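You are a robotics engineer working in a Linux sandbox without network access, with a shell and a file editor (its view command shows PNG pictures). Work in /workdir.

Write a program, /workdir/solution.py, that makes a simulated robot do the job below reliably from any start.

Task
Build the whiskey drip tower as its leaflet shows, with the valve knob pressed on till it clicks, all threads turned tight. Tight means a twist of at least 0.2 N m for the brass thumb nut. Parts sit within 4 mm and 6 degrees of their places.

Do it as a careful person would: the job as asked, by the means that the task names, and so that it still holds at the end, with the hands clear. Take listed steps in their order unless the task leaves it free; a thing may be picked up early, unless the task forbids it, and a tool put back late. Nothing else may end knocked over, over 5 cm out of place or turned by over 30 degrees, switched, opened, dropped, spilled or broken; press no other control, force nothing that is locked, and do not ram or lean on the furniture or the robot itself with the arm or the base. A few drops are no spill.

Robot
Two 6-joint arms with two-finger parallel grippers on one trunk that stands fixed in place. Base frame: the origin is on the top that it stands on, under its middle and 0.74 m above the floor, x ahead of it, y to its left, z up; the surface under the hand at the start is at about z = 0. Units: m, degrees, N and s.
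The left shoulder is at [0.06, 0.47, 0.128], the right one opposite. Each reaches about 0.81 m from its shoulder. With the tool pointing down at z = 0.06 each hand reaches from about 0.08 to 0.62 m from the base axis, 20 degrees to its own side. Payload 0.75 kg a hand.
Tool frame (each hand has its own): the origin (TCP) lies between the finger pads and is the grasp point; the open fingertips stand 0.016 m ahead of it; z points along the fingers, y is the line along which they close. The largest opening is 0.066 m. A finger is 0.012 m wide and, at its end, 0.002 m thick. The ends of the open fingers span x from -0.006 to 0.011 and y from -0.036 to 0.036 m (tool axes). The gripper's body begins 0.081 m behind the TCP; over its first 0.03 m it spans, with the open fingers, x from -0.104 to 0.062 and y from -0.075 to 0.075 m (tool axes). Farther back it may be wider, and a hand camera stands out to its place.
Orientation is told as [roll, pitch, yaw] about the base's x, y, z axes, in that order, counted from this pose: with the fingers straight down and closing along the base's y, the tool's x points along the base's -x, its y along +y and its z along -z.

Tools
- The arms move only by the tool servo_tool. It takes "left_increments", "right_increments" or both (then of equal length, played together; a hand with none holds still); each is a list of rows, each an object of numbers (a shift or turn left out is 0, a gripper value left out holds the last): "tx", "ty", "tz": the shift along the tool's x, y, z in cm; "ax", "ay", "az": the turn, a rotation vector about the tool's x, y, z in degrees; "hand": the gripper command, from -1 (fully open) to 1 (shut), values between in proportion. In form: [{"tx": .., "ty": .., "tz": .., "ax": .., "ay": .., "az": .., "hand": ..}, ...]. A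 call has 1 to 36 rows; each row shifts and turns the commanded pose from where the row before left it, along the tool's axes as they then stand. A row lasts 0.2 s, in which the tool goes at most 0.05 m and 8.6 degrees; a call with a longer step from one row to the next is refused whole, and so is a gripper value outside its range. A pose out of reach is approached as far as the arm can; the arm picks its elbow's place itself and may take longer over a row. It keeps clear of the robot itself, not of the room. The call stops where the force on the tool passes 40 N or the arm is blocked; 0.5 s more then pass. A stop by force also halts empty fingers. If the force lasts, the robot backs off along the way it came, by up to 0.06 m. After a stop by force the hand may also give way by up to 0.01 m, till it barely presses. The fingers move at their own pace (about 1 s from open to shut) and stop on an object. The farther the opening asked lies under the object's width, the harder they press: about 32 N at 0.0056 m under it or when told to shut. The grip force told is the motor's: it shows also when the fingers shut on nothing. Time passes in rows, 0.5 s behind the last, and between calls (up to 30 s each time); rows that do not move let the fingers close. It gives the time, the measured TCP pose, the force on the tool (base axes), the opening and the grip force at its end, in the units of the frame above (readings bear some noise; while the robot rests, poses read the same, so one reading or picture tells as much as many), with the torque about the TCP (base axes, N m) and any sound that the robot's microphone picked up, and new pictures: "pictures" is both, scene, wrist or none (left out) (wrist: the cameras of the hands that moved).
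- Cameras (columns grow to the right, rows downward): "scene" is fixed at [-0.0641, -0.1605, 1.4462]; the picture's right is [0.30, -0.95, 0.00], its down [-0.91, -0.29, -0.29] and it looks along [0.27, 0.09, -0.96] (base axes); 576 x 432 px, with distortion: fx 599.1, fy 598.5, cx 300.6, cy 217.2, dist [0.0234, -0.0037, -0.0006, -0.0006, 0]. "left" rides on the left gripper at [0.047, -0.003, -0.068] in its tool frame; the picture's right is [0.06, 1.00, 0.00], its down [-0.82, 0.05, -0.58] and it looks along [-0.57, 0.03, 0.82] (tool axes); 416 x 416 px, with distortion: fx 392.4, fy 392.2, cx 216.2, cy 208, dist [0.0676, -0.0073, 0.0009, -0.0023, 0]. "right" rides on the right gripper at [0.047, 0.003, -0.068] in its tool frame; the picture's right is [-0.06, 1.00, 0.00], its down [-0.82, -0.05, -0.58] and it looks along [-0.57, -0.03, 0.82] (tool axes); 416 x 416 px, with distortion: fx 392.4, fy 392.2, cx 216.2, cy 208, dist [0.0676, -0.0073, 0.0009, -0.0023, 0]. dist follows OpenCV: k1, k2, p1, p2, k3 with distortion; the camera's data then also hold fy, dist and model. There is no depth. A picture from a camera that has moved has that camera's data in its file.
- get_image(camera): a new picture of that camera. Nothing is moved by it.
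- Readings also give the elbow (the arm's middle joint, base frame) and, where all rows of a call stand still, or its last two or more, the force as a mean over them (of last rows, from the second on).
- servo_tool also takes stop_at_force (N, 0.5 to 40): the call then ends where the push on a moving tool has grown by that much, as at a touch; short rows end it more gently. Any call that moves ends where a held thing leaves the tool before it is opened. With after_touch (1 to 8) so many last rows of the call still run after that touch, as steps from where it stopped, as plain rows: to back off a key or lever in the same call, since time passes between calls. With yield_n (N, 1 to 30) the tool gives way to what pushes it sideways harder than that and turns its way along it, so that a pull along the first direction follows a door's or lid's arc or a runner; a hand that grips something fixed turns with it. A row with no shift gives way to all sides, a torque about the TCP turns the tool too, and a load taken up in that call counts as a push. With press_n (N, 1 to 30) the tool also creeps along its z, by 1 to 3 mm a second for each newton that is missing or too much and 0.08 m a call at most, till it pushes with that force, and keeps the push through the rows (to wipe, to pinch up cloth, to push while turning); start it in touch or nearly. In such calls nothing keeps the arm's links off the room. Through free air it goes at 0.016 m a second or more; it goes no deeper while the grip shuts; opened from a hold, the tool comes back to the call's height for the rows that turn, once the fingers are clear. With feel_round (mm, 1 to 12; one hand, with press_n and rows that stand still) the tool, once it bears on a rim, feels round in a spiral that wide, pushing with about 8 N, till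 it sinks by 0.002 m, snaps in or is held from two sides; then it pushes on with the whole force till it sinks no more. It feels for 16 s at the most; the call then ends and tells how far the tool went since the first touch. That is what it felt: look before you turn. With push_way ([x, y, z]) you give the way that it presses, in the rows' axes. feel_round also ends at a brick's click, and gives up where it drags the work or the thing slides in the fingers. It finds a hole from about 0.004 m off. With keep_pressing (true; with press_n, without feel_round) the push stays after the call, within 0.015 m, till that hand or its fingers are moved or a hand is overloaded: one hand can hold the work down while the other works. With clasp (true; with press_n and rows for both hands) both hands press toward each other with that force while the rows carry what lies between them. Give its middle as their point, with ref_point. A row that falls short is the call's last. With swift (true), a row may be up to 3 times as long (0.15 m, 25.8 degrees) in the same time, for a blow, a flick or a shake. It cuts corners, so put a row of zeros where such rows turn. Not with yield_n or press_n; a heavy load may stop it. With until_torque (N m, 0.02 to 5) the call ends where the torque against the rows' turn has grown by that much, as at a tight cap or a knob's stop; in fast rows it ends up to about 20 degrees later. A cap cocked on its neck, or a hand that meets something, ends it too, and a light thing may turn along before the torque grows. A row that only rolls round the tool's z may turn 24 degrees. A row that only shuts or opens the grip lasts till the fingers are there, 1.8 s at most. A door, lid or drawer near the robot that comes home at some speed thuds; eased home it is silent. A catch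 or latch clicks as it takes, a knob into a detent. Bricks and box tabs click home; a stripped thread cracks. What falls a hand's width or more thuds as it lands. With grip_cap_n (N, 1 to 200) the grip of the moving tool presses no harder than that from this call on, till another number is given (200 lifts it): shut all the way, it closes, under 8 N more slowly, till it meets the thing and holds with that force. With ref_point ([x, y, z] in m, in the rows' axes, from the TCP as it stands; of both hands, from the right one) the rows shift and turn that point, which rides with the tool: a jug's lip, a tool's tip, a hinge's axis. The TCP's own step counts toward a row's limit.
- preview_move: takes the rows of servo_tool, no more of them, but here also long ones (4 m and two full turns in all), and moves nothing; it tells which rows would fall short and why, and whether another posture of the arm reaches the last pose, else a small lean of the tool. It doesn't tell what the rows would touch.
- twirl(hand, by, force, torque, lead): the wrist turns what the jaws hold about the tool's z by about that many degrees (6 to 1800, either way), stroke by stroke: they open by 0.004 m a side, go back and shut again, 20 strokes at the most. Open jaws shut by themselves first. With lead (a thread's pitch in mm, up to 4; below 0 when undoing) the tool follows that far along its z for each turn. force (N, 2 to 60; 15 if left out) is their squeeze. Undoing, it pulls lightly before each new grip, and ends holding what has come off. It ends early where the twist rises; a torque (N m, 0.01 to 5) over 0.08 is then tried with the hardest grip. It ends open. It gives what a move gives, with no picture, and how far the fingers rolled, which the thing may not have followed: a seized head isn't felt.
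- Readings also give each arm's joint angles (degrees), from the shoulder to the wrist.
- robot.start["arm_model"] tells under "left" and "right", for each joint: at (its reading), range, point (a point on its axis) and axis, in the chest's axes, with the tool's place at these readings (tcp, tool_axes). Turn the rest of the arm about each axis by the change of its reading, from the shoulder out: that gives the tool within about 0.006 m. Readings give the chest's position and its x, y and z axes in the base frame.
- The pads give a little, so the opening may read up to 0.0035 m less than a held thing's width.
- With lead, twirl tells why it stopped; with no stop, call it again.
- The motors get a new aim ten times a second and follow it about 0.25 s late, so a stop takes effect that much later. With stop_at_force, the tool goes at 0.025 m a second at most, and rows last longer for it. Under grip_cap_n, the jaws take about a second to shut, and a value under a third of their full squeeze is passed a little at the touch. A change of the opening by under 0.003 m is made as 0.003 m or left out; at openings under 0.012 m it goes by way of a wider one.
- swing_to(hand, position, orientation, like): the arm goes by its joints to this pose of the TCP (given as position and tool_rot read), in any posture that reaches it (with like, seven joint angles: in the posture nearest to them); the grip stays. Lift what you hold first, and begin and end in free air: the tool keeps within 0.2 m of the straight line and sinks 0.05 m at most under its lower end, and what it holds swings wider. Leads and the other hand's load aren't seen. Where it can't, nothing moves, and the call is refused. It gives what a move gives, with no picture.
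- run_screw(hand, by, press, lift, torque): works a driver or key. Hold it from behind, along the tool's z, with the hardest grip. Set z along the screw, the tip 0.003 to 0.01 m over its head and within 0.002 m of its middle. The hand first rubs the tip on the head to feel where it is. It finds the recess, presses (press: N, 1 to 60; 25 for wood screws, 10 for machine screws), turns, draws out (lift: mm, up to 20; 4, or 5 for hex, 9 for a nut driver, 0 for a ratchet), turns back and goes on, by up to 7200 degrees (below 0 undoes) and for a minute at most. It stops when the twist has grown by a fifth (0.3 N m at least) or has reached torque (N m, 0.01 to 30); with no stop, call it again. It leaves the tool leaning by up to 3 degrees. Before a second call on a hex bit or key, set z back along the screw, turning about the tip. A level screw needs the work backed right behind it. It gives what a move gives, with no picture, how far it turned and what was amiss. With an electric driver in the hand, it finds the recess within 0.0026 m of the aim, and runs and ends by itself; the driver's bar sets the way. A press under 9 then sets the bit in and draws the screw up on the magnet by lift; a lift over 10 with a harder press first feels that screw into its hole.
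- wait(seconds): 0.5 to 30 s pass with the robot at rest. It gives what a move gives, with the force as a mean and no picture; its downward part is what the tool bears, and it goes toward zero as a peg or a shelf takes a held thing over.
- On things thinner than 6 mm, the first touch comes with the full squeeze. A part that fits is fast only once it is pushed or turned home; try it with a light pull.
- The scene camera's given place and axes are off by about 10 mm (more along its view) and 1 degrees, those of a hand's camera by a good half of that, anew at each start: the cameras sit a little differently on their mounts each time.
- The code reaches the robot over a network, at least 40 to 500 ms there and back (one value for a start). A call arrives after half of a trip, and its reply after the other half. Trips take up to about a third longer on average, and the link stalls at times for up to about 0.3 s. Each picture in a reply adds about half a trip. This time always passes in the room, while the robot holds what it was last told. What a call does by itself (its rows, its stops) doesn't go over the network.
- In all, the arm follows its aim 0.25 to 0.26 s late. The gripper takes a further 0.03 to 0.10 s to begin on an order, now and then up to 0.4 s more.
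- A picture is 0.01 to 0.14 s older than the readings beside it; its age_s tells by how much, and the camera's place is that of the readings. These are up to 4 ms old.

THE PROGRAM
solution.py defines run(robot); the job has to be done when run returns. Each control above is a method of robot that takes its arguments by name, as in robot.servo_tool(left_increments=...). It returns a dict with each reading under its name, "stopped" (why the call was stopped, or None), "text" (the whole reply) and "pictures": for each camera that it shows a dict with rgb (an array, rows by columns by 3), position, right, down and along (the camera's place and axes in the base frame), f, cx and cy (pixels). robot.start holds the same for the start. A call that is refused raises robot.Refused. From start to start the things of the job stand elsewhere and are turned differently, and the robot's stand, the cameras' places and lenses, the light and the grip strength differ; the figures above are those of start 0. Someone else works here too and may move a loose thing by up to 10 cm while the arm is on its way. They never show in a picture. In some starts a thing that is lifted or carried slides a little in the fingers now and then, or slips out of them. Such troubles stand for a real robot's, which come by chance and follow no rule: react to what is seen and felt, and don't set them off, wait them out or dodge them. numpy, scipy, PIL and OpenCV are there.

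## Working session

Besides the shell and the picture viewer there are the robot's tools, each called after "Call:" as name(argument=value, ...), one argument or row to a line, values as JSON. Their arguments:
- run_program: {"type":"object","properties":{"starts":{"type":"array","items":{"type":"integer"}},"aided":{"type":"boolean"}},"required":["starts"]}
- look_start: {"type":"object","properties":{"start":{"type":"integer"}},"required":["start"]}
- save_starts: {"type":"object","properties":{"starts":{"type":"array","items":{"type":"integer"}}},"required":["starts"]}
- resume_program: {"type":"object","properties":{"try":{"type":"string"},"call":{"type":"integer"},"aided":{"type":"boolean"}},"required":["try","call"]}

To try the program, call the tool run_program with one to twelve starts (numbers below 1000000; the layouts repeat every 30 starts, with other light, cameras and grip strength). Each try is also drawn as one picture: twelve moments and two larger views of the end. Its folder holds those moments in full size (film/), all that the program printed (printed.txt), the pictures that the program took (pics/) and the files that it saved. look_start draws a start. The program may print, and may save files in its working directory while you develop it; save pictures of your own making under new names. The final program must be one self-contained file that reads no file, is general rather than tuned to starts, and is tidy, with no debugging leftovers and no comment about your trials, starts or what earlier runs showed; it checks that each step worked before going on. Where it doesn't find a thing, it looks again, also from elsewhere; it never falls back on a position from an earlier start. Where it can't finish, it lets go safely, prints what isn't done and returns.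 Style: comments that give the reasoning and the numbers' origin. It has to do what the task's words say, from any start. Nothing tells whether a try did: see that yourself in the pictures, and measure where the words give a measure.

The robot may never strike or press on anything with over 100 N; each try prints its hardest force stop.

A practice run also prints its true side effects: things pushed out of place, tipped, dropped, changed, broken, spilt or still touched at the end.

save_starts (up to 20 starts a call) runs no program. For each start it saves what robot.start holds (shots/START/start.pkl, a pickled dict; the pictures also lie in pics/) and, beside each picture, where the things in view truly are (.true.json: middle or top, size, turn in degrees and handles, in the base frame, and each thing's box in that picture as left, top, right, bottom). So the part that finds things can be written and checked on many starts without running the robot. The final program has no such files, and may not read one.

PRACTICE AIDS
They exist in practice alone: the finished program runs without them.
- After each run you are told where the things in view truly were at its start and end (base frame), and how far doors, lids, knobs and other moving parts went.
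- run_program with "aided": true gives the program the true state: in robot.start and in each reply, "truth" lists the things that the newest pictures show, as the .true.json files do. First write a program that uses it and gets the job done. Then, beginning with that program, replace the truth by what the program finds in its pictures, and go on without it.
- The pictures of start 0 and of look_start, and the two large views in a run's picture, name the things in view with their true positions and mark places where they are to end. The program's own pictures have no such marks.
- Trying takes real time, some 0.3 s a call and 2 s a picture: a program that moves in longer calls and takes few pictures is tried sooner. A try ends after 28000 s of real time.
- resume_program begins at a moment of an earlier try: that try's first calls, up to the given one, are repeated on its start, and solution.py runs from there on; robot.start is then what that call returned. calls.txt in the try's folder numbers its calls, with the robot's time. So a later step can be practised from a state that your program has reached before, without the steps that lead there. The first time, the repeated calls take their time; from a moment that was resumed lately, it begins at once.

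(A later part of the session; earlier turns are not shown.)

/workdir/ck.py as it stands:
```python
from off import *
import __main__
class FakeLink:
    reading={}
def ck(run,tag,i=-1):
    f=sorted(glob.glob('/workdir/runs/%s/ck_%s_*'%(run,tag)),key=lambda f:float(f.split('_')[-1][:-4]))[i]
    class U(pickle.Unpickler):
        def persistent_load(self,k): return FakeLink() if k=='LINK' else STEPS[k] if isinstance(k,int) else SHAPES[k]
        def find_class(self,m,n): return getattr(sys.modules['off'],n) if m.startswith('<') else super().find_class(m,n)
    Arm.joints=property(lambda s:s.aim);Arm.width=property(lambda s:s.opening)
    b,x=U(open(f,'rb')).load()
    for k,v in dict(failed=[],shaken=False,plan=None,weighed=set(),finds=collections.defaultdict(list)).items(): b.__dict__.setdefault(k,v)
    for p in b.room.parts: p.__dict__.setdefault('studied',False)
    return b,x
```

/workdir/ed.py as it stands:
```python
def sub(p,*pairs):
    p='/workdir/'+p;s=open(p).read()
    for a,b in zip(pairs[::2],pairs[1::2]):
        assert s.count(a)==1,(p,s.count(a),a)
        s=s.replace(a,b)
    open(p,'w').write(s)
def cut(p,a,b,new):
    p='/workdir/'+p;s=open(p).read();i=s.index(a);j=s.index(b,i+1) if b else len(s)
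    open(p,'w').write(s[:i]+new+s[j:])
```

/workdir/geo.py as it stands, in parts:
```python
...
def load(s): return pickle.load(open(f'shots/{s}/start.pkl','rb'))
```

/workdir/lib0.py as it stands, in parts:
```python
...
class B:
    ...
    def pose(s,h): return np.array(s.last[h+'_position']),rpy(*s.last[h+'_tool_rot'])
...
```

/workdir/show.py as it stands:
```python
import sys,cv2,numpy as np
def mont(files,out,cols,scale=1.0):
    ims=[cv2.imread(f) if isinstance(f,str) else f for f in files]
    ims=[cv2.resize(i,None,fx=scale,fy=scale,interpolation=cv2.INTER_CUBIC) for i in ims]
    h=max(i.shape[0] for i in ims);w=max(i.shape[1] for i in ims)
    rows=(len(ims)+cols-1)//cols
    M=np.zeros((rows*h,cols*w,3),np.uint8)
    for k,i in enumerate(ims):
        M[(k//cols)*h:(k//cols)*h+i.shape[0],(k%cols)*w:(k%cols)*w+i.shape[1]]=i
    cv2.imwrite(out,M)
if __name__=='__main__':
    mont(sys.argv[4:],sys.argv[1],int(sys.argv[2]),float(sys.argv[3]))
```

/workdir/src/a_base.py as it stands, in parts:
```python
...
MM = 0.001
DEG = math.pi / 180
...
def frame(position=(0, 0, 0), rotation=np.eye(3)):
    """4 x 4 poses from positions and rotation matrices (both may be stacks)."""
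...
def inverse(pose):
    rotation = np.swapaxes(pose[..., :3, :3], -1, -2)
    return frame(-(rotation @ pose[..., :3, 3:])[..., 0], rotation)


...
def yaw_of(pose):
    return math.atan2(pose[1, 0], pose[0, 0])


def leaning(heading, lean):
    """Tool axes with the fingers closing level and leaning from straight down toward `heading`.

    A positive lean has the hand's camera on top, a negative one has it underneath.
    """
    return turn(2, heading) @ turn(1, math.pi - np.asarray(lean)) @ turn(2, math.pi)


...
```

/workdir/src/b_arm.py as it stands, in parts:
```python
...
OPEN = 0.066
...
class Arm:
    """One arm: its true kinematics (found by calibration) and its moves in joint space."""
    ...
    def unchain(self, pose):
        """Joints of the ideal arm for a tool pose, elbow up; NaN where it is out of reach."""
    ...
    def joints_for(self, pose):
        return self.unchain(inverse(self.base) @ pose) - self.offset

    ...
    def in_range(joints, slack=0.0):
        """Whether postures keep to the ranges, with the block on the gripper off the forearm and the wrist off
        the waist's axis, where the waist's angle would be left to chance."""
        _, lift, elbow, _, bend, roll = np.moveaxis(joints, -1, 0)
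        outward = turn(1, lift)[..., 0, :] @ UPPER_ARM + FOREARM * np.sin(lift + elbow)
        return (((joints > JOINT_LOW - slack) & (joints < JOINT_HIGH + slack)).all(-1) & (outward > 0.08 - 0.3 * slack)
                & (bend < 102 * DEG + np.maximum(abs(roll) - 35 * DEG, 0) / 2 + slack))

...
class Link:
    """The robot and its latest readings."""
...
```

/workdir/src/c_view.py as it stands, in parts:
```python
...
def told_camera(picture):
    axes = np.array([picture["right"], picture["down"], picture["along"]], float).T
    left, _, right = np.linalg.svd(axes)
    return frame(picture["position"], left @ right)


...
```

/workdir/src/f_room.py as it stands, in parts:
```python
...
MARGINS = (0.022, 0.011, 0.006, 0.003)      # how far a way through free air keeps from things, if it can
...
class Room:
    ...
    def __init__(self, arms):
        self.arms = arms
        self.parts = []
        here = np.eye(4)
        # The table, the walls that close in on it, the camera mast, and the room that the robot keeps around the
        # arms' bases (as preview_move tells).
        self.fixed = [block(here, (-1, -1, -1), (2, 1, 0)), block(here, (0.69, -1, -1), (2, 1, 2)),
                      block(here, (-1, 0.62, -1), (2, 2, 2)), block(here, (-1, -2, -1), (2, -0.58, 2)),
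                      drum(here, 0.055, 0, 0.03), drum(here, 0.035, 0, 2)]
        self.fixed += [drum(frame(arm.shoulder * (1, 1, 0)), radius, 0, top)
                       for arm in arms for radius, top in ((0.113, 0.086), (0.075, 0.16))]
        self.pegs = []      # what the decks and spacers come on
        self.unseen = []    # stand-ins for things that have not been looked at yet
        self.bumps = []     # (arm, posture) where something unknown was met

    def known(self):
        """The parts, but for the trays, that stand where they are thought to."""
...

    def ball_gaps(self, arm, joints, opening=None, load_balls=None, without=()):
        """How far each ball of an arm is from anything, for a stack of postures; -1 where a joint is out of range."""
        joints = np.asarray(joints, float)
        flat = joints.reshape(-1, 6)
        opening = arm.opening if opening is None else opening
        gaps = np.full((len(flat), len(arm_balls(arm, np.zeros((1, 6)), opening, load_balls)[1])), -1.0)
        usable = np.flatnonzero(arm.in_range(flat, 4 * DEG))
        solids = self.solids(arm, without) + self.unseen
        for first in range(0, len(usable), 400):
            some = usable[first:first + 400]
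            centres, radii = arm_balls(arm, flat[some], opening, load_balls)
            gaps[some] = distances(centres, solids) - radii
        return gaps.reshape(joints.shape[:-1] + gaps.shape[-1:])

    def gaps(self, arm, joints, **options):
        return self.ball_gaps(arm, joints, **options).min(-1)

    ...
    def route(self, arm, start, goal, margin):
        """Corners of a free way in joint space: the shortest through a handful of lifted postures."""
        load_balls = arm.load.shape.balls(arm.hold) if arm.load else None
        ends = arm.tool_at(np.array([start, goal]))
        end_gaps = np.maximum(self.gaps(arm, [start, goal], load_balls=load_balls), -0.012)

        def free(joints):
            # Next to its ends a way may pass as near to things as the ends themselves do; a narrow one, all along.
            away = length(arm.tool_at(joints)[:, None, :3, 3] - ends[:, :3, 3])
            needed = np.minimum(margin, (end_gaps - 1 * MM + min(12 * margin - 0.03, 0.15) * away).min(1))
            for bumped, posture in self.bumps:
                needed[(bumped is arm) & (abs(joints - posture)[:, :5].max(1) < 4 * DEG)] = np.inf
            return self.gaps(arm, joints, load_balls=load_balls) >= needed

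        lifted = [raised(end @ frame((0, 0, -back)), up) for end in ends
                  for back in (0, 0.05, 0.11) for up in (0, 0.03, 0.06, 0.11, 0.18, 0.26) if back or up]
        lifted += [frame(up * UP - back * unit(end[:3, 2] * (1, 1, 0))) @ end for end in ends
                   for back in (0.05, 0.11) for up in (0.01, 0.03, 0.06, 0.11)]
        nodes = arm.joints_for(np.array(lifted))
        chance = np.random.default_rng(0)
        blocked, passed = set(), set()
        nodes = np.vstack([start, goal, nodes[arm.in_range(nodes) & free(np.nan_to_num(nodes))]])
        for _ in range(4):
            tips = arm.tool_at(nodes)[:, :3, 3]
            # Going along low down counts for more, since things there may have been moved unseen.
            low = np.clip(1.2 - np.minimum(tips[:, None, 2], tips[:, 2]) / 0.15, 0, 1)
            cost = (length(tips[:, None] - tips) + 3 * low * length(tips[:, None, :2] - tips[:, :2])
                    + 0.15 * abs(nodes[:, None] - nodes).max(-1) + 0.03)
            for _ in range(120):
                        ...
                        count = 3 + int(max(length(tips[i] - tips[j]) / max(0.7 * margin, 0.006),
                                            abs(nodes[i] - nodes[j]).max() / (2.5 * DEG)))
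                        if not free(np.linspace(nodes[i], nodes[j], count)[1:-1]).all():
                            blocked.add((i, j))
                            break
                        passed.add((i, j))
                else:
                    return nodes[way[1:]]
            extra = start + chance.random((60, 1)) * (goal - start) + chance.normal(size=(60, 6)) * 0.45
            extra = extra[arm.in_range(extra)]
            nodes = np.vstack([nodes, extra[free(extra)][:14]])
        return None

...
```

```bash
cd /workdir; cat src/b_arm.py; ls runs/055_start232 runs/055_start232/pics | tail -30
```

```text
# ---------------------------------------------------------------- the arms

# Link lengths and joint ranges are those of robot.start["arm_model"], unwound to all joints at zero.
UPPER_ARM = np.array([0.05955, 0.0, 0.3])
FOREARM, HAND = 0.3, 0.1997
FULL_REACH = 0.601      # from shoulder to wrist, with the elbow at the end of the range below
# The ranges keep some degrees off the stops, off the stretched elbow (11 degrees) and off the
# straight wrist, where the robot's own solver could jump to another posture.
JOINT_LOW = np.array([-170, -95, 26, -165, 14, -171]) * DEG
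JOINT_HIGH = np.array([170, 66, 172, 165, 122, 171]) * DEG
RUN_UP = np.array([0.6, 1.6, 1.4, 0.9, 1.0, 0.8]) * DEG     # enough to take each joint out of its sticking
STIFFNESS = np.array([290, 290, 310, 90, 115, 25])  # N m per radian: torque read over how far a joint trails
OPEN = 0.066


def deadband(joints):
    """How far each joint's command has to lead before friction lets it follow.

    Measured by coming to the same posture from both sides. The shoulder's grows with the arm's weight on it.
    """
    elbow_reach = (turn(1, joints[1]) @ UPPER_ARM)[0]
    return np.array([0.14, np.clip(0.52 + 1.75 * elbow_reach, 0.25, 0.92), 0.36, 0.15, 0.2, 0.13]) * DEG


class Arm:
    """One arm: its true kinematics (found by calibration) and its moves in joint space."""

    def __init__(self, link, name):
        self.link, self.name = link, name
        self.side = 1.0 if name == "right" else -1.0
        self.shoulder = np.array([0.06, -0.47 * self.side, 0.128])
        self.offset = np.zeros(6)       # true joint angles less the read ones
        self.base = np.eye(4)           # small error in the place of the whole arm
        self.told_mount = inverse(self.read_pose()) @ told_camera(link.reading["pictures"][name])
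        self.mount = self.told_mount    # the camera's true place in the tool's axes
        self.aim = self.joints          # the joints' command, leaving aside what holds up the arm's weight
        # The last pose arrived at, the way each joint came to it, and the trim of the aim that it took.
        self.goal, self.sense, self.trim = self.tool, np.zeros(6), np.zeros(6)
        self.opening = OPEN             # the room that the fingers take up
        self.load = None                # the part in the hand
        self.hold = np.eye(4)           # its pose in the tool's axes
        self.grasp = None               # and how it was taken

    def chain(self, joints):
        """Elbow, wrist and tool pose of the ideal arm."""
        q = np.moveaxis(np.asarray(joints, float), -1, 0)
        axes = turn(2, self.side * q[0]) @ turn(1, q[1])
        elbow = self.shoulder + axes @ UPPER_ARM
        axes = axes @ turn(1, q[2])
        wrist = elbow + FOREARM * axes[..., 2]
        axes = axes @ turn(2, self.side * q[3]) @ turn(1, q[4]) @ turn(2, self.side * q[5])
        return elbow, wrist, frame(wrist + HAND * axes[..., 2], axes)

    def unchain(self, pose):
        """Joints of the ideal arm for a tool pose, elbow up; NaN where it is out of reach."""
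        reach = pose[..., :3, 3] - HAND * pose[..., :3, 2] - self.shoulder
        upper, crook = length(UPPER_ARM), math.atan2(UPPER_ARM[0], UPPER_ARM[2])
        cosine = ((reach ** 2).sum(-1) - upper ** 2 - FOREARM ** 2) / (2 * upper * FOREARM)
        bend = np.arccos(np.where(abs(cosine) <= 1, cosine, np.nan))
        waist = np.arctan2(reach[..., 1], reach[..., 0])
        lift = (np.arctan2(length(reach[..., :2]), reach[..., 2]) - crook
                - np.arctan2(FOREARM * np.sin(bend), upper + FOREARM * np.cos(bend)))
        rest = np.swapaxes(turn(2, waist) @ turn(1, lift + bend + crook), -1, -2) @ pose[..., :3, :3]
        return np.stack([self.side * waist, lift, bend + crook,
                         self.side * np.arctan2(rest[..., 1, 2], rest[..., 0, 2]),
                         np.arccos(np.clip(rest[..., 2, 2], -1, 1)),
                         self.side * np.arctan2(rest[..., 2, 1], -rest[..., 2, 0])], -1)

    def tool_at(self, joints):
        return self.base @ self.chain(joints + self.offset)[2]

    def joints_for(self, pose):
        return self.unchain(inverse(self.base) @ pose) - self.offset

    @staticmethod
    def in_range(joints, slack=0.0):
        """Whether postures keep to the ranges, with the block on the gripper off the forearm and the wrist off
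        the waist's axis, where the waist's angle would be left to chance."""
        _, lift, elbow, _, bend, roll = np.moveaxis(joints, -1, 0)
        outward = turn(1, lift)[..., 0, :] @ UPPER_ARM + FOREARM * np.sin(lift + elbow)
        return (((joints > JOINT_LOW - slack) & (joints < JOINT_HIGH + slack)).all(-1) & (outward > 0.08 - 0.3 * slack)
                & (bend < 102 * DEG + np.maximum(abs(roll) - 35 * DEG, 0) / 2 + slack))

    def read_pose(self):
        reading = self.link.reading
        angles = Rotation.from_euler("xyz", reading[self.name + "_tool_rot"], degrees=True)
        return frame(reading[self.name + "_position"], angles.as_matrix() @ np.diag([-1.0, 1.0, -1.0]))

    def finer_joints(self, pose):
        """The pose is told more finely than the joint angles, so take them from it where that agrees."""
        told = np.delete(self.link.reading[self.name + "_joint angles"], 2) * DEG
        joints = self.unchain(pose)
        return joints if (abs(joints - told) < 0.5 * DEG).all() else told

    @property
    def joints(self):
        return self.finer_joints(self.read_pose())

    @property
    def tool(self):
        return self.tool_at(self.joints)

    @property
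    def width(self):
        return self.link.reading[self.name + "_grip_width"]

    @property
    def holding(self):
        """Whether the fingers stand as they should on the load; the pads give by up to 3.5 mm."""
        return self.load is not None and -4.5 * MM < self.width - self.grasp.width < 2 * MM

    @property
    def force(self):
        return np.array(self.link.reading[self.name + "_wrist_force"])

    def twist_about(self, point):
        """The torque on the tool about the upright line through a point, friction included."""
        moment = self.link.reading[self.name + "_moment"]
        return (moment + np.cross(self.tool[:3, 3] - point, self.force))[2]

    def play(self, aims, **options):
        """Commands joint aims, one a row, counted on from the last aim."""
        poses, rows = self.chain(np.vstack([self.aim, aims]))[2], []
        for start, end in zip(poses, poses[1:]):
            # A row may go 0.05 m and turn 8.6 degrees.
            pieces = between(start, end, 0.048, 8.4 * DEG)
            for step in inverse(pieces[:-1]) @ pieces[1:]:
                values = np.r_[step[:3, 3] * 100, rotation_vector(step[:3, :3]) / DEG]
                rows.append(dict(zip(("tx", "ty", "tz", "ax", "ay", "az"), map(float, values))))
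        for first in range(0, len(rows), 36):
            reading = self.link.call("servo_tool", **{self.name + "_increments": rows[first:first + 36]}, **options)
            if reading["stopped"]:
                self.stay()
                raise Stopped("the %s arm was stopped: %s" % (self.name, reading["stopped"]))
        self.aim = np.array(aims[-1])
        track(self) #D

    @staticmethod
    def led(path, here, sense):
        """Aims for waypoints, with each joint led by its deadband in the sense (-1 to 1) that it last moved in."""
        aims = []
        for joints in path:
            moving = abs(joints - here) > 0.03 * DEG
            sense = np.where(moving, np.sign(joints - here), sense)
            here = np.where(moving, joints, here)
            aims.append(joints + sense * deadband(joints))
        return np.array(aims)

    def follow(self, path, **options):
        """Goes through joint waypoints. Any lag beyond the deadband is put down to sag and made up for."""
        here = self.joints
        sense = np.clip((self.aim - here) / deadband(here), -1, 1)
        self.aim = here + sense * deadband(here)
        self.play(self.led(path, here, sense), **options)

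    def paced(self, corners, step=0.03, swing=6 * DEG):
        """Waypoints along a polyline in joint space, eased in and out so that the arm does not overshoot."""
        corners = np.vstack([self.joints, corners])
        fine = np.vstack([np.linspace(a, b, 2 + int(abs(b - a).max() / DEG))[1:]
                          for a, b in zip(corners, corners[1:])])
        fine = np.vstack([corners[0], fine])
        poses = self.chain(fine)[2]
        steps = inverse(poses[:-1]) @ poses[1:]
        effort = np.maximum(length(steps[:, :3, 3]) / step, length(rotation_vector(steps[:, :3, :3])) / swing)
        effort = np.r_[0, np.cumsum(np.maximum(effort, abs(np.diff(fine, axis=0)).max(1) / (12 * DEG)) + 1e-9)]
        speeds = np.ones(math.ceil(effort[-1] + 0.9) + (effort[-1] > 1))
        speeds[0] = 0.6
        speeds[-1] = 0.3
        if len(speeds) > 2:
            speeds[-2] = 0.7
        marks = np.cumsum(speeds) / speeds.sum() * effort[-1]
        return np.stack([np.interp(marks, effort, column) for column in fine.T], -1)

    def straight(self, goal):
        """Joint waypoints that keep the tool on the straight way to a pose."""
        return self.joints_for(between(self.tool, goal, 0.01, 3 * DEG)[1:])

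    def glide(self, goal, step=0.02, **options):
        """Moves the tool straight to a pose."""
        path = self.straight(goal)
        if not self.in_range(path, 3.5 * DEG).all() or abs(np.diff(np.vstack([self.joints, path]), axis=0)).max() > 1:
            raise NoWay("the %s arm cannot follow a straight way" % self.name)
        self.follow(self.paced(path, step), **options)

    def miss(self, goal):
        """How far the underside of the load, or else the TCP, is from where it would be with the tool at a pose."""
        point = self.hold[:3, 3] if self.load else np.zeros(3)
        return carry(goal, point) - carry(self.tool, point)

    def arrive(self, goal, way, tolerance=0.7 * MM):
        """Brings the tool to rest at a pose, ready to go on along `way`.

        Friction stops a joint short by an amount that is hard to foresee but, to half a millimetre, the same
        after the same run-up. So the run-up is repeated, with the aim trimmed by the mean of what was missed.
        """
        end, start = self.joints_for(np.array([goal, frame(-0.014 * way) @ goal]))
        if not self.in_range(np.array([start, end]), 3 * DEG).all() or abs(end - self.joints).max() > 40 * DEG:
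            raise NoWay("the %s arm cannot get there" % self.name)
        sense = np.where(end > start, 1, -1)
        first = start - sense * np.maximum(RUN_UP - abs(end - start), 0)
        trim = lead = sense * deadband(end)
        ramp = np.vstack([first - 2 * lead, np.linspace(first, end, 7)])
        self.follow(self.paced([first], 0.02))
        for gain in (0.8, 0.55, 0.4, 0.3):
            self.play(ramp + trim)
            miss = self.miss(goal)
            say('      arrive', miss / MM) #D
            trim = trim + (0.9 if length(miss) > 2.5 * MM else gain) * (end - self.joints)
            if length(miss - way * (miss @ way)) < tolerance and abs(miss @ way) < 3 * tolerance:
                break
        # After a run-up each joint trails its command by just the deadband, which ties the aim to the joints again.
        self.trim = (end + trim - self.aim) / 2 + self.joints - end
        self.aim, self.goal, self.sense = self.joints + lead, goal, sense

    def edge_down(self, goal):
        """Like `arrive`, for a load that is on a rod and cannot be swung about: the run-up is straight up and down."""
        top = raised(goal, 9 * MM)
        for _ in range(4):
            self.go_through(np.vstack([between(self.goal, top, 6 * MM, DEG), between(top, goal, 2 * MM, DEG)[1:]]))
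            miss = self.miss(goal)
            say('      edge', miss / MM, 'F', self.force) #D
            if length(miss * (1, 1, 0.3)) < 0.55 * MM:
                break
            self.trim = self.better_trim()

    def go_through(self, poses, trims=None, **options):
        """Goes on from the last arrival, which is about the first pose, with its trim or with one for each row."""
        path = self.joints_for(poses)
        if not self.in_range(path, 4 * DEG).all():
            raise NoWay("the %s arm cannot go on" % self.name)
        aims = self.led(path[1:], path[0], self.sense)
        trims = [self.trim] if trims is None else trims
        self.play(aims + trims, **options)
        self.goal, self.sense, self.trim = poses[-1], np.sign(aims[-1] - path[-1]), trims[-1]

    def go_on(self, goal, step=0.008, **options):
        self.go_through(between(self.goal, goal, step, 5 * DEG), **options)
        say('      go_on', self.miss(goal) / MM, 'F', self.force) #D

    def better_trim(self):
        """The trim that would make up for about half of what the last move has missed its goal by.

        A tool that has stayed high may be bearing on something, so only a little of that miss counts.
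        """
        held_up = max(-self.miss(self.goal)[2] - 2 * MM, 0)
        return self.trim + 0.6 * (self.joints_for(raised(self.goal, held_up)) - self.joints)

    def stay(self):
        """Takes the tool's present pose as the last arrival, after the robot has moved it by its own feeling."""
        self.aim, self.goal = self.joints, self.tool
        self.trim = -self.sense * deadband(self.aim)

    def press(self, way, force, rows=4, **options):
        """Lets the robot creep along `way` until it pushes with a force."""
        before = self.tool #D
        reading = self.link.call("servo_tool", **{self.name + "_increments": [{"tz": 0.0}] * rows}, press_n=force,
                                 push_way=[float(part) for part in way @ self.tool[:3, :3]], **options)
        say('      press', (self.tool[:3, 3] - before[:3, 3]) / MM, 'F', self.force) #D
        self.stay()
        return reading

    def bear_down(self, force, pose):
        """Pushes the load straight down at its middle, from a pose at or next to the tool's own.

        The arm is far stiffer along the hand than across it, so aiming lower would push sideways as much as down.
        Instead each joint is wound up like a spring, by the torque that the force asks of it.
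        """
        here = self.joints_for(pose)
        postures = np.vstack([here, here + 1e-4 * np.eye(6)])
        heights = carry(self.tool_at(postures) @ self.hold, [self.load.shape.middle])[:, 0, 2]
        wind = -force * (heights[1:] - heights[0]) / 1e-4 / STIFFNESS
        self.play(np.linspace(self.aim, here + wind + np.clip(3 * wind, -deadband(here), deadband(here)), 6)[1:])

    def grip(self, opening, **options):
        """Sets the fingers to an opening; 0 shuts them on whatever lies between."""
        hand = float(np.clip(1 - 2 * opening / OPEN, -1, 1))
        self.link.call("servo_tool", **{self.name + "_increments": [{"hand": hand}]}, **options)
        self.opening = self.width

    def look(self):
        picture = self.link.robot.get_image(camera=self.name)["pictures"][self.name]
        joints = self.finer_joints(told_camera(picture) @ inverse(self.told_mount))
        return View(picture, self, joints)


class Link:
    """The robot and its latest readings."""

    def __init__(self, robot):
        self.robot, self.reading = robot, robot.start
        self.clicked = False    # whether a click has been heard since this was last cleared

    def call(self, control, **arguments):
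        try:
            self.reading = getattr(self.robot, control)(**arguments)
        except self.robot.Refused as refusal:
            raise Trouble("%s was refused: %s" % (control, refusal))
        note(self.reading) #D
        self.clicked |= bool(re.search("heard.*(snap|click)", self.reading["text"]))
        return self.reading
908_left.json
908_left.png
913_left.json
913_left.png
918_left.json
918_left.png
923_left.json
923_left.png
928_left.json
928_left.png
933_left.json
933_left.png
939_left.json
939_left.png
944_left.json
944_left.png
949_left.json
949_left.png
954_left.json
954_left.png
959_left.json
959_left.png
964_left.json
964_left.png
969_left.json
969_left.png
974_left.json
974_left.png
980_left.json
980_left.png
```

```bash
cd /workdir; ls -d runs/*start{22,52,82,112,142,172,202} 2>/dev/null; for d in runs/*start{22,52,82,112,142,172,202}; do ls $d/ck_done1[012]_* 2>/dev/null; done; ls runs/055_start232/pics | grep -E "^10(3|4)"; cat runs/055_start232/pics/1044_left.json; cat off.py | head -40
```

```text
runs/014_start22
runs/021_start22
runs/041_start112
runs/046_start142
runs/050_start22
runs/041_start112/ck_done10_1648.8.pkl
runs/041_start112/ck_done11_1752.3.pkl
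runs/041_start112/ck_done12_1829.5.pkl
runs/046_start142/ck_done10_1454.1.pkl
runs/046_start142/ck_done11_1553.6.pkl
runs/046_start142/ck_done12_1627.1.pkl
104_right.json
104_right.png
# offline helpers: rebuild arms and views from a dump
import glob,pickle,time,sys
for _f in sorted(glob.glob('/workdir/src/[a-y]_*.py')): exec(compile(open(_f).read(),_f,'exec'))
from show import mont
np.set_printoptions(precision=2,suppress=True,linewidth=220)
def many(f):
    f=open(f,'rb');D=[]
    while f.peek(): D.append(pickle.load(f))
    return D
def load_views(run,file='views.pkls'):
    D=pickle.load(open(run+'/views.pkl','rb')) if glob.glob(run+'/views.pkl') else many(run+'/'+file);arms={};V=[]
    for d in D:
        if d['name'] not in arms:
            a=Arm.__new__(Arm);a.name=d['name'];a.side=1. if a.name=='right' else -1.;a.shoulder=np.array([.06,-.47*a.side,.128]);a.offset=np.zeros(6);a.base=np.eye(4);a.told_mount=a.mount=d['told'];a.load=None;a.opening=OPEN;arms[a.name]=a
        v=View.__new__(View);v.__dict__.update(d);v.arm=arms[d['name']];V.append(v)
        if 'cal' in d: v.arm.offset,v.arm.base,v.arm.mount=d['cal']
    return arms,V
def bgr(v,s=1): return cv2.resize(v.rgb[...,::-1],None,fx=s,fy=s,interpolation=cv2.INTER_CUBIC)
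def overlay(v,shape,pose,s=3,h=None,col=(0,255,0),im=None):
    p,_,d=shape.edges(carry(inverse(pose),v.eye));uv=v.project(carry(pose,p))
    im=bgr(v,s) if im is None else im
    for (x,y),k,c in zip(uv,d,v.clear_at(uv)):
        if c: cv2.circle(im,(int((x+.5)*s),int((y+.5)*s)),1,col if k else (255,0,255),-1)
    if h is None: return im
    c=(v.project(carry(pose,shape.middle))+.5)*s
    return cv2.getRectSubPix(im,(h,h),tuple(map(float,c)))
def ortho(V,z,p=1.5):
    x,y=np.meshgrid(np.arange(-50,850,p),np.arange(-700,700,p),indexing='ij');P=np.stack([x,y,0*x+z],-1)[::-1,::-1]*MM;acc=0;w=0
    for v in V:
        uv=v.project(P);m=v.clear_at(uv)*unit(v.eye-P)[...,2]**8
        acc=acc+m[...,None]*sample(v.rgb,uv)[...,::-1];w=w+m
    im=(acc/(w[...,None]+1e-9)).astype(np.uint8)
    for yy in range(-600,601,100):
        for xx in range(0,801,100): cv2.circle(im,(int((700-yy)/p),int((850-xx)/p)),2,(255,0,0),-1)
    return im
def say(*a): LOUD and print(*a)
LOUD=False
def shot(*a): pass
SHAPES={s.name:s for s in list(globals().values()) if isinstance(s,Shape)}
def load_shot(run,n):cat: runs/055_start232/pics/1044_left.json: No such file or directory
```

```bash
cd /workdir; ls runs/055_start232/pics | sort -n | tail -8; f=$(ls runs/055_start232/pics/*.json | xargs -n1 basename | sort -n | tail -4); for x in $f; do echo $x; cat runs/055_start232/pics/$x; echo; done; ls runs/055_start232
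```

```text
1054_left.json
1054_left.png
1101_left.json
1101_left.png
1105_left.json
1105_left.png
1107_left.json
1107_left.png
1054_left.json
{"position": [0.1589, 0.0619, 0.2793], "right": [0.1819, 0.9799, -0.0831], "down": [0.3017, 0.0249, 0.9531], "along": [0.9359, -0.1984, -0.291], "f": 392.4, "cx": 216.2, "cy": 208.0, "fy": 392.2, "dist": [0.0676, -0.0073, 0.0009, -0.0023, 0], "model": "radial", "age_s": 0.034}
1101_left.json
{"position": [0.2693, 0.1251, 0.2766], "right": [0.9463, -0.3156, -0.0706], "down": [-0.0278, -0.2967, 0.9546], "along": [-0.3222, -0.9014, -0.2895], "f": 392.4, "cx": 216.2, "cy": 208.0, "fy": 392.2, "dist": [0.0676, -0.0073, 0.0009, -0.0023, 0], "model": "radial", "age_s": 0.033}
1105_left.json
{"position": [0.2029, 0.2166, 0.1931], "right": [0.9756, 0.2182, -0.0261], "down": [0.1402, -0.5263, 0.8387], "along": [0.1693, -0.8218, -0.5439], "f": 392.4, "cx": 216.2, "cy": 208.0, "fy": 392.2, "dist": [0.0676, -0.0073, 0.0009, -0.0023, 0], "model": "radial", "age_s": 0.023}
1107_left.json
{"position": [0.4605, 0.0656, 0.1888], "right": [0.3807, -0.9246, -0.0098], "down": [-0.5121, -0.2196, 0.8304], "along": [-0.77, -0.3111, -0.5571], "f": 392.4, "cx": 216.2, "cy": 208.0, "fy": 392.2, "dist": [0.0676, -0.0073, 0.0009, -0.0023, 0], "model": "radial", "age_s": 0.035}
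calls.txt
film
film.png
pics
printed.txt
solution.py
```

```bash
cd /workdir; cat > t_route.py <<'E'
from ck import *
import json
for run in ('046_start142','041_start112'):
    b,x=ck(run,'done11');room=b.room;arm=b.arms[0]
    room.__dict__.setdefault('bumps',[])
    room.chance=np.random.default_rng(0)
    for a in b.arms: a.trail=[]
    print(b.foot.pose[:3,3],yaw_of(b.foot.pose)/DEG)
    home=lambda arm:arm.joints_for(frame((0.33, -0.41 * arm.side, 0.33), leaning(math.pi, -10 * DEG)))
    b.arms[1].aim=home(b.arms[1])
    J=[]
    for n in (1101,1105,1107):
        p=json.load(open('runs/055_start232/pics/%d_left.json'%n))
        J.append(arm.unchain(told_camera(p)@inverse(arm.told_mount)))
    arm.opening=OPEN
    for j in J:
        print(j/DEG,room.gaps(arm,j)/MM,arm.in_range(j))
        for m in MARGINS:
            t=time.time();r=room.route(arm,j,home(arm),m);print('  ',m,None if r is None else len(r),'%.1f'%(time.time()-t))
    for m in MARGINS:
        r=room.route(arm,J[1],J[2],m);print('1->2',m,None if r is None else r/DEG)
        r=room.route(arm,J[2],J[1],m);print('2->1',m,None if r is None else len(r))
    print(home(arm)/DEG)
E
PYTHONPATH=. python3 t_route.py
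```

```text
Traceback (most recent call last):
  File "/workdir/t_route.py", line 1, in <module>
    from ck import *
  File "/workdir/ck.py", line 1, in <module>
    from off import *
  File "/workdir/off.py", line 3, in <module>
    for _f in sorted(glob.glob('/workdir/src/[a-y]_*.py')): exec(compile(open(_f).read(),_f,'exec'))
                                                            ~~~~^^^^^^^^^^^^^^^^^^^^^^^^^^^^^^^^^^^^
  File "/workdir/src/a_base.py", line 9, in <module>
    import cv2
ModuleNotFoundError: No module named 'cv2'
```

```bash
cd /workdir; echo $PYTHONPATH; python3 t_route.py
```

```text
[ 0.24 -0.01 -0.  ] 1.39227784277807
[ 53.01   4.72  87.82  34.86  70.21 -64.46] 24.43814496695995 True
   0.022 1 0.0
   0.011 1 0.0
   0.006 1 0.0
   0.003 1 0.0
[ 59.8  -10.34 120.1   10.13  50.1  -25.81] 37.25436794757843 True
   0.022 2 0.0
   0.011 2 0.0
   0.006 2 0.0
   0.003 2 0.0
[  45.04   55.77   18.64   20.86  113.   -108.89] -1000.0 False
   0.022 None 0.2
   0.011 None 0.2
   0.006 None 0.3
   0.003 None 0.3
1->2 0.022 None
2->1 0.022 None
1->2 0.011 None
2->1 0.011 None
1->2 0.006 None
2->1 0.006 None
1->2 0.003 None
2->1 0.003 None
[ 13.93 -19.21  90.39  -2.59  98.22  14.96]
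[ 0.24 -0.01 -0.  ] 1.1972075319000268
[ 52.98   4.84  87.68  34.92  70.38 -64.52] 24.09181776642799 True
   0.022 1 0.0
   0.011 1 0.0
   0.006 1 0.0
   0.003 1 0.0
[ 59.69 -10.26 120.06  10.36  50.17 -26.09] 37.75325137376785 True
   0.022 2 0.0
   0.011 2 0.0
   0.006 2 0.0
   0.003 2 0.0
[  45.08   56.54   17.15   20.89  113.8  -108.62] -1000.0 False
   0.022 None 0.2
   0.011 None 0.2
   0.006 None 0.3
   0.003 None 0.2
1->2 0.022 None
2->1 0.022 None
1->2 0.011 None
2->1 0.011 None
1->2 0.006 None
2->1 0.006 None
1->2 0.003 None
2->1 0.003 None
[ 14.15 -19.23  90.44  -2.71  98.23  15.36]
```

```bash
cd /workdir; cat > t_el.py <<'E'
from ck import *
import json,os
b,x=ck('046_start142','done11')
for run in sorted(glob.glob('runs/05[25]_start*')):
    E=[];out=[]
    for f in glob.glob(run+'/pics/*t.json'):
        arm=b.arms['right' in f];j=arm.unchain(told_camera(json.load(open(f)))@inverse(arm.told_mount))
        E.append(j[2]/DEG)
        if not arm.in_range(j,2*DEG): out.append((os.path.basename(f),np.round(j/DEG)))
    print(run,len(E),np.sort(E)[:8],out)
E
python3 t_el.py
```

```text
runs/052_start210 281 [23.87 31.55 31.95 32.66 33.17 34.15 36.04 36.99] [('134_right.json', array([ 68.,  37.,  24., -17.,  83., 164.]))]
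runs/052_start213 505 [28.01 28.6  28.96 29.49 30.59 30.68 31.06 31.15] []
runs/052_start214 268 [26.89 32.45 32.71 38.71 39.1  39.19 39.27 40.46] []
runs/052_start217 276 [27.04 27.07 27.92 28.63 32.21 33.15 37.35 38.26] []
runs/052_start218 280 [26.72 27.77 27.81 30.21 30.77 31.13 33.21 37.27] [('581_right.json', array([  60.,    1.,  105., -107.,   11.,  108.]))]
runs/052_start219 282 [28.83 29.36 33.66 34.32 35.87 38.24 38.58 38.7 ] []
runs/052_start221 281 [25.99 28.71 28.86 30.81 31.65 36.29 36.69 38.83] []
runs/052_start222 406 [24.57 25.71 28.12 28.62 29.34 29.43 29.6  30.19] []
runs/052_start224 316 [25.26 26.73 27.74 28.4  29.84 31.51 31.82 32.09] []
runs/052_start225 515 [25.94 26.3  27.53 27.61 27.67 27.68 28.1  28.54] []
runs/055_start226 305 [30.18 31.47 34.3  34.35 35.33 36.37 36.62 37.86] []
runs/055_start230 286 [24.83 24.99 25.34 27.54 30.39 31.62 32.33 32.52] []
runs/055_start232 183 [18.64 21.67 26.89 30.79 36.67 38.04 39.45 39.61] [('485_right.json', array([ 36.,  60.,  22.,  78., 107., 164.])), ('1107_left.json', array([  45.,   56.,   19.,   21.,  113., -109.]))]
runs/055_start234 302 [26.24 28.01 29.81 32.11 32.62 33.34 33.86 35.94] []
runs/055_start235 336 [24.29 25.1  25.32 29.12 31.79 34.47 34.85 35.43] []
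runs/055_start236 293 [23.9  31.12 32.8  33.27 36.12 37.82 38.4  38.56] [('133_right.json', array([ 73.,  37.,  24., -20.,  84., 168.]))]
runs/055_start237 286 [23.91 26.69 28.75 32.58 34.16 34.23 36.47 38.54] [('066_left.json', array([  82.,   55.,   24.,  -49.,   86., -169.]))]
runs/055_start238 271 [33.65 34.35 35.56 35.69 36.36 36.86 37.13 37.64] []
runs/055_start239 300 [25.92 26.38 26.48 27.28 28.24 32.24 34.92 35.17] []
runs/055_start243 284 [27.55 31.96 32.24 32.53 32.65 35.26 37.31 37.85] []
```

Call:
save_starts(
  starts=[232],
)

```text
shots/232: start.pkl, pics/000_scene.true.json, pics/000_right.true.json, pics/000_left.true.json
```

```bash
cd /workdir; cat > t_el2.py <<'E'
from ck import *
import json
st=pickle.load(open('shots/232/start.pkl','rb'))
class R: start=st
L=Link(R())
for n,f in (('left','1107_left'),('left','1105_left'),('right','485_right')):
    arm=Arm(L,n);print(f,arm.unchain(told_camera(json.load(open('runs/055_start232/pics/%s.json'%f)))@inverse(arm.told_mount))/DEG)
print([(j['at'],j['range']) for j in st['arm_model']['left']['joints']] if 'joints' in st['arm_model']['left'] else st['arm_model']['left'])
E
python3 t_el2.py; grep -n "in_range" src/*.py
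```

```text
1107_left [  45.02   55.74   18.71   21.02  113.04 -108.88]
1105_left [ 59.8  -10.37 120.15  10.26  49.92 -25.92]
485_right [ 36.21  60.55  21.06  77.55 107.57 164.18]
{'at': [52.22, 17.5, 0.0, 67.48, 0.12, 95.99, 51.84], 'range': [[-175.0, 175.0], [-104.0, 70.0], [0.0, 0.0], [2.0, 178.0], [-175.0, 175.0], [-105.0, 126.0], [-175.0, 175.0]], 'point': [[0.06, 0.47, -0.048], [0.06, 0.47, 0.0], [0.06, 0.47, 0.0], [0.1501, 0.3538, 0.2683], [0.2721, 0.1964, 0.2858], [0.3332, 0.1176, 0.2945], [0.3319, 0.1189, 0.1898]], 'axis': [[0.0, 0.0, -1.0], [0.7903, 0.6127, 0.0], [0.0, 0.0, 0.0], [0.7903, 0.6127, 0.0], [-0.6103, 0.7873, -0.0876], [0.7904, 0.6125, -0.0021], [0.012, -0.0121, 0.9999]], 'slides': [False, False, False, False, False, False, False], 'tcp': [0.3308, 0.1201, 0.0948], 'tool_axes': [[-0.9999, 0.0059, 0.0113], [0.006, 0.9999, 0.012], [-0.0112, 0.0121, -0.9999]]}
src/b_arm.py:78:    def in_range(joints, slack=0.0):
src/b_arm.py:183:        if not self.in_range(path, 3.5 * DEG).all() or abs(np.diff(np.vstack([self.joints, path]), axis=0)).max() > 1:
src/b_arm.py:199:        if not self.in_range(np.array([start, end]), 3 * DEG).all() or abs(end - self.joints).max() > 40 * DEG:
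src/b_arm.py:231:        if not self.in_range(path, 4 * DEG).all():
src/f_room.py:124:        usable = np.flatnonzero(arm.in_range(flat, 4 * DEG))
src/f_room.py:149:        return np.where((gaps > 0.5 * needed - 2 * MM).all(-1) & arm.in_range(joints), cost, np.inf)
src/f_room.py:172:        nodes = np.vstack([start, goal, nodes[arm.in_range(nodes) & free(np.nan_to_num(nodes))]])
src/f_room.py:199:            extra = extra[arm.in_range(extra)]
src/f_room.py:231:        good = np.flatnonzero(arm.in_range(joints) & (abs(joints[:, 3]) < 100 * DEG))
src/k_survey.py:47:            if arm.in_range(path, 8 * DEG).all() and arm.in_range(path[-1]):
src/m_plan.py:79:        cost[~arm.in_range(after) | (abs(after - before).max(-1) > 70 * DEG)] = np.inf
```

```bash
cd /workdir; python3 - <<'E'
from ed import sub
sub('src/f_room.py',
'''    def ball_gaps(self, arm, joints, opening=None, load_balls=None, without=()):''',
'''    def ball_gaps(self, arm, joints, opening=None, load_balls=None, without=(), slack=4 * DEG):''',
'''arm.in_range(flat, 4 * DEG))''','''arm.in_range(flat, slack))''',
'''        end_gaps = np.maximum(self.gaps(arm, [start, goal], load_balls=load_balls), -0.012)
''','''        # Near full stretch a few millimetres of lag are many degrees at the elbow, so a way may begin out of range.
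        slack = DEG + next((angle for angle in np.arange(3, 24) * DEG if arm.in_range(start, angle)), 24 * DEG)
        end_gaps = np.maximum(self.gaps(arm, [start, goal], load_balls=load_balls, slack=slack), -0.012)
''',
'''            return self.gaps(arm, joints, load_balls=load_balls) >= needed''',
'''            return self.gaps(arm, joints, load_balls=load_balls, slack=slack) >= needed''',
'''        chance = np.random.default_rng(0)
''','',
'''start + chance.random((60, 1)) * (goal - start) + chance.normal(size=(60, 6)) * 0.45''',
'''start + self.chance.random((60, 1)) * (goal - start) + self.chance.normal(size=(60, 6)) * 0.45''',
'''        self.bumps = []     # (arm, posture) where something unknown was met
''','''        self.bumps = []     # (arm, posture) where something unknown was met
        self.chance = np.random.default_rng(0)      # for detours; a search that is repeated tries other ones
''')
E
python3 t_route.py | tail -24; diff -r src src_bak10 | head -50
```

```text
[ 52.98   4.84  87.68  34.92  70.38 -64.52] 24.09181776642799 True
   0.022 1 0.0
   0.011 1 0.0
   0.006 1 0.0
   0.003 1 0.0
[ 59.69 -10.26 120.06  10.36  50.17 -26.09] 37.75325137376785 True
   0.022 2 0.0
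   0.011 2 0.0
   0.006 2 0.0
   0.003 2 0.0
[  45.08   56.54   17.15   20.89  113.8  -108.62] -1000.0 False
   0.022 1 0.0
   0.011 1 0.0
   0.006 1 0.0
   0.003 1 0.0
1->2 0.022 None
2->1 0.022 2
1->2 0.011 None
2->1 0.011 1
1->2 0.006 None
2->1 0.006 1
1->2 0.003 None
2->1 0.003 1
[ 14.15 -19.23  90.44  -2.71  98.23  15.36]
diff -r src/f_room.py src_bak10/f_room.py
95d94
<         self.chance = np.random.default_rng(0)      # for detours; a search that is repeated tries other ones
119c118
<     def ball_gaps(self, arm, joints, opening=None, load_balls=None, without=(), slack=4 * DEG):
---
>     def ball_gaps(self, arm, joints, opening=None, load_balls=None, without=()):
125c124
<         usable = np.flatnonzero(arm.in_range(flat, slack))
---
>         usable = np.flatnonzero(arm.in_range(flat, 4 * DEG))
156,158c155
<         # Near full stretch a few millimetres of lag are many degrees at the elbow, so a way may begin out of range.
<         slack = DEG + next((angle for angle in np.arange(3, 24) * DEG if arm.in_range(start, angle)), 24 * DEG)
<         end_gaps = np.maximum(self.gaps(arm, [start, goal], load_balls=load_balls, slack=slack), -0.012)
---
>         end_gaps = np.maximum(self.gaps(arm, [start, goal], load_balls=load_balls), -0.012)
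166c163
<             return self.gaps(arm, joints, load_balls=load_balls, slack=slack) >= needed
---
>             return self.gaps(arm, joints, load_balls=load_balls) >= needed
172a170
>         chance = np.random.default_rng(0)
200c198
<             extra = start + self.chance.random((60, 1)) * (goal - start) + self.chance.normal(size=(60, 6)) * 0.45
---
>             extra = start + chance.random((60, 1)) * (goal - start) + chance.normal(size=(60, 6)) * 0.45
```

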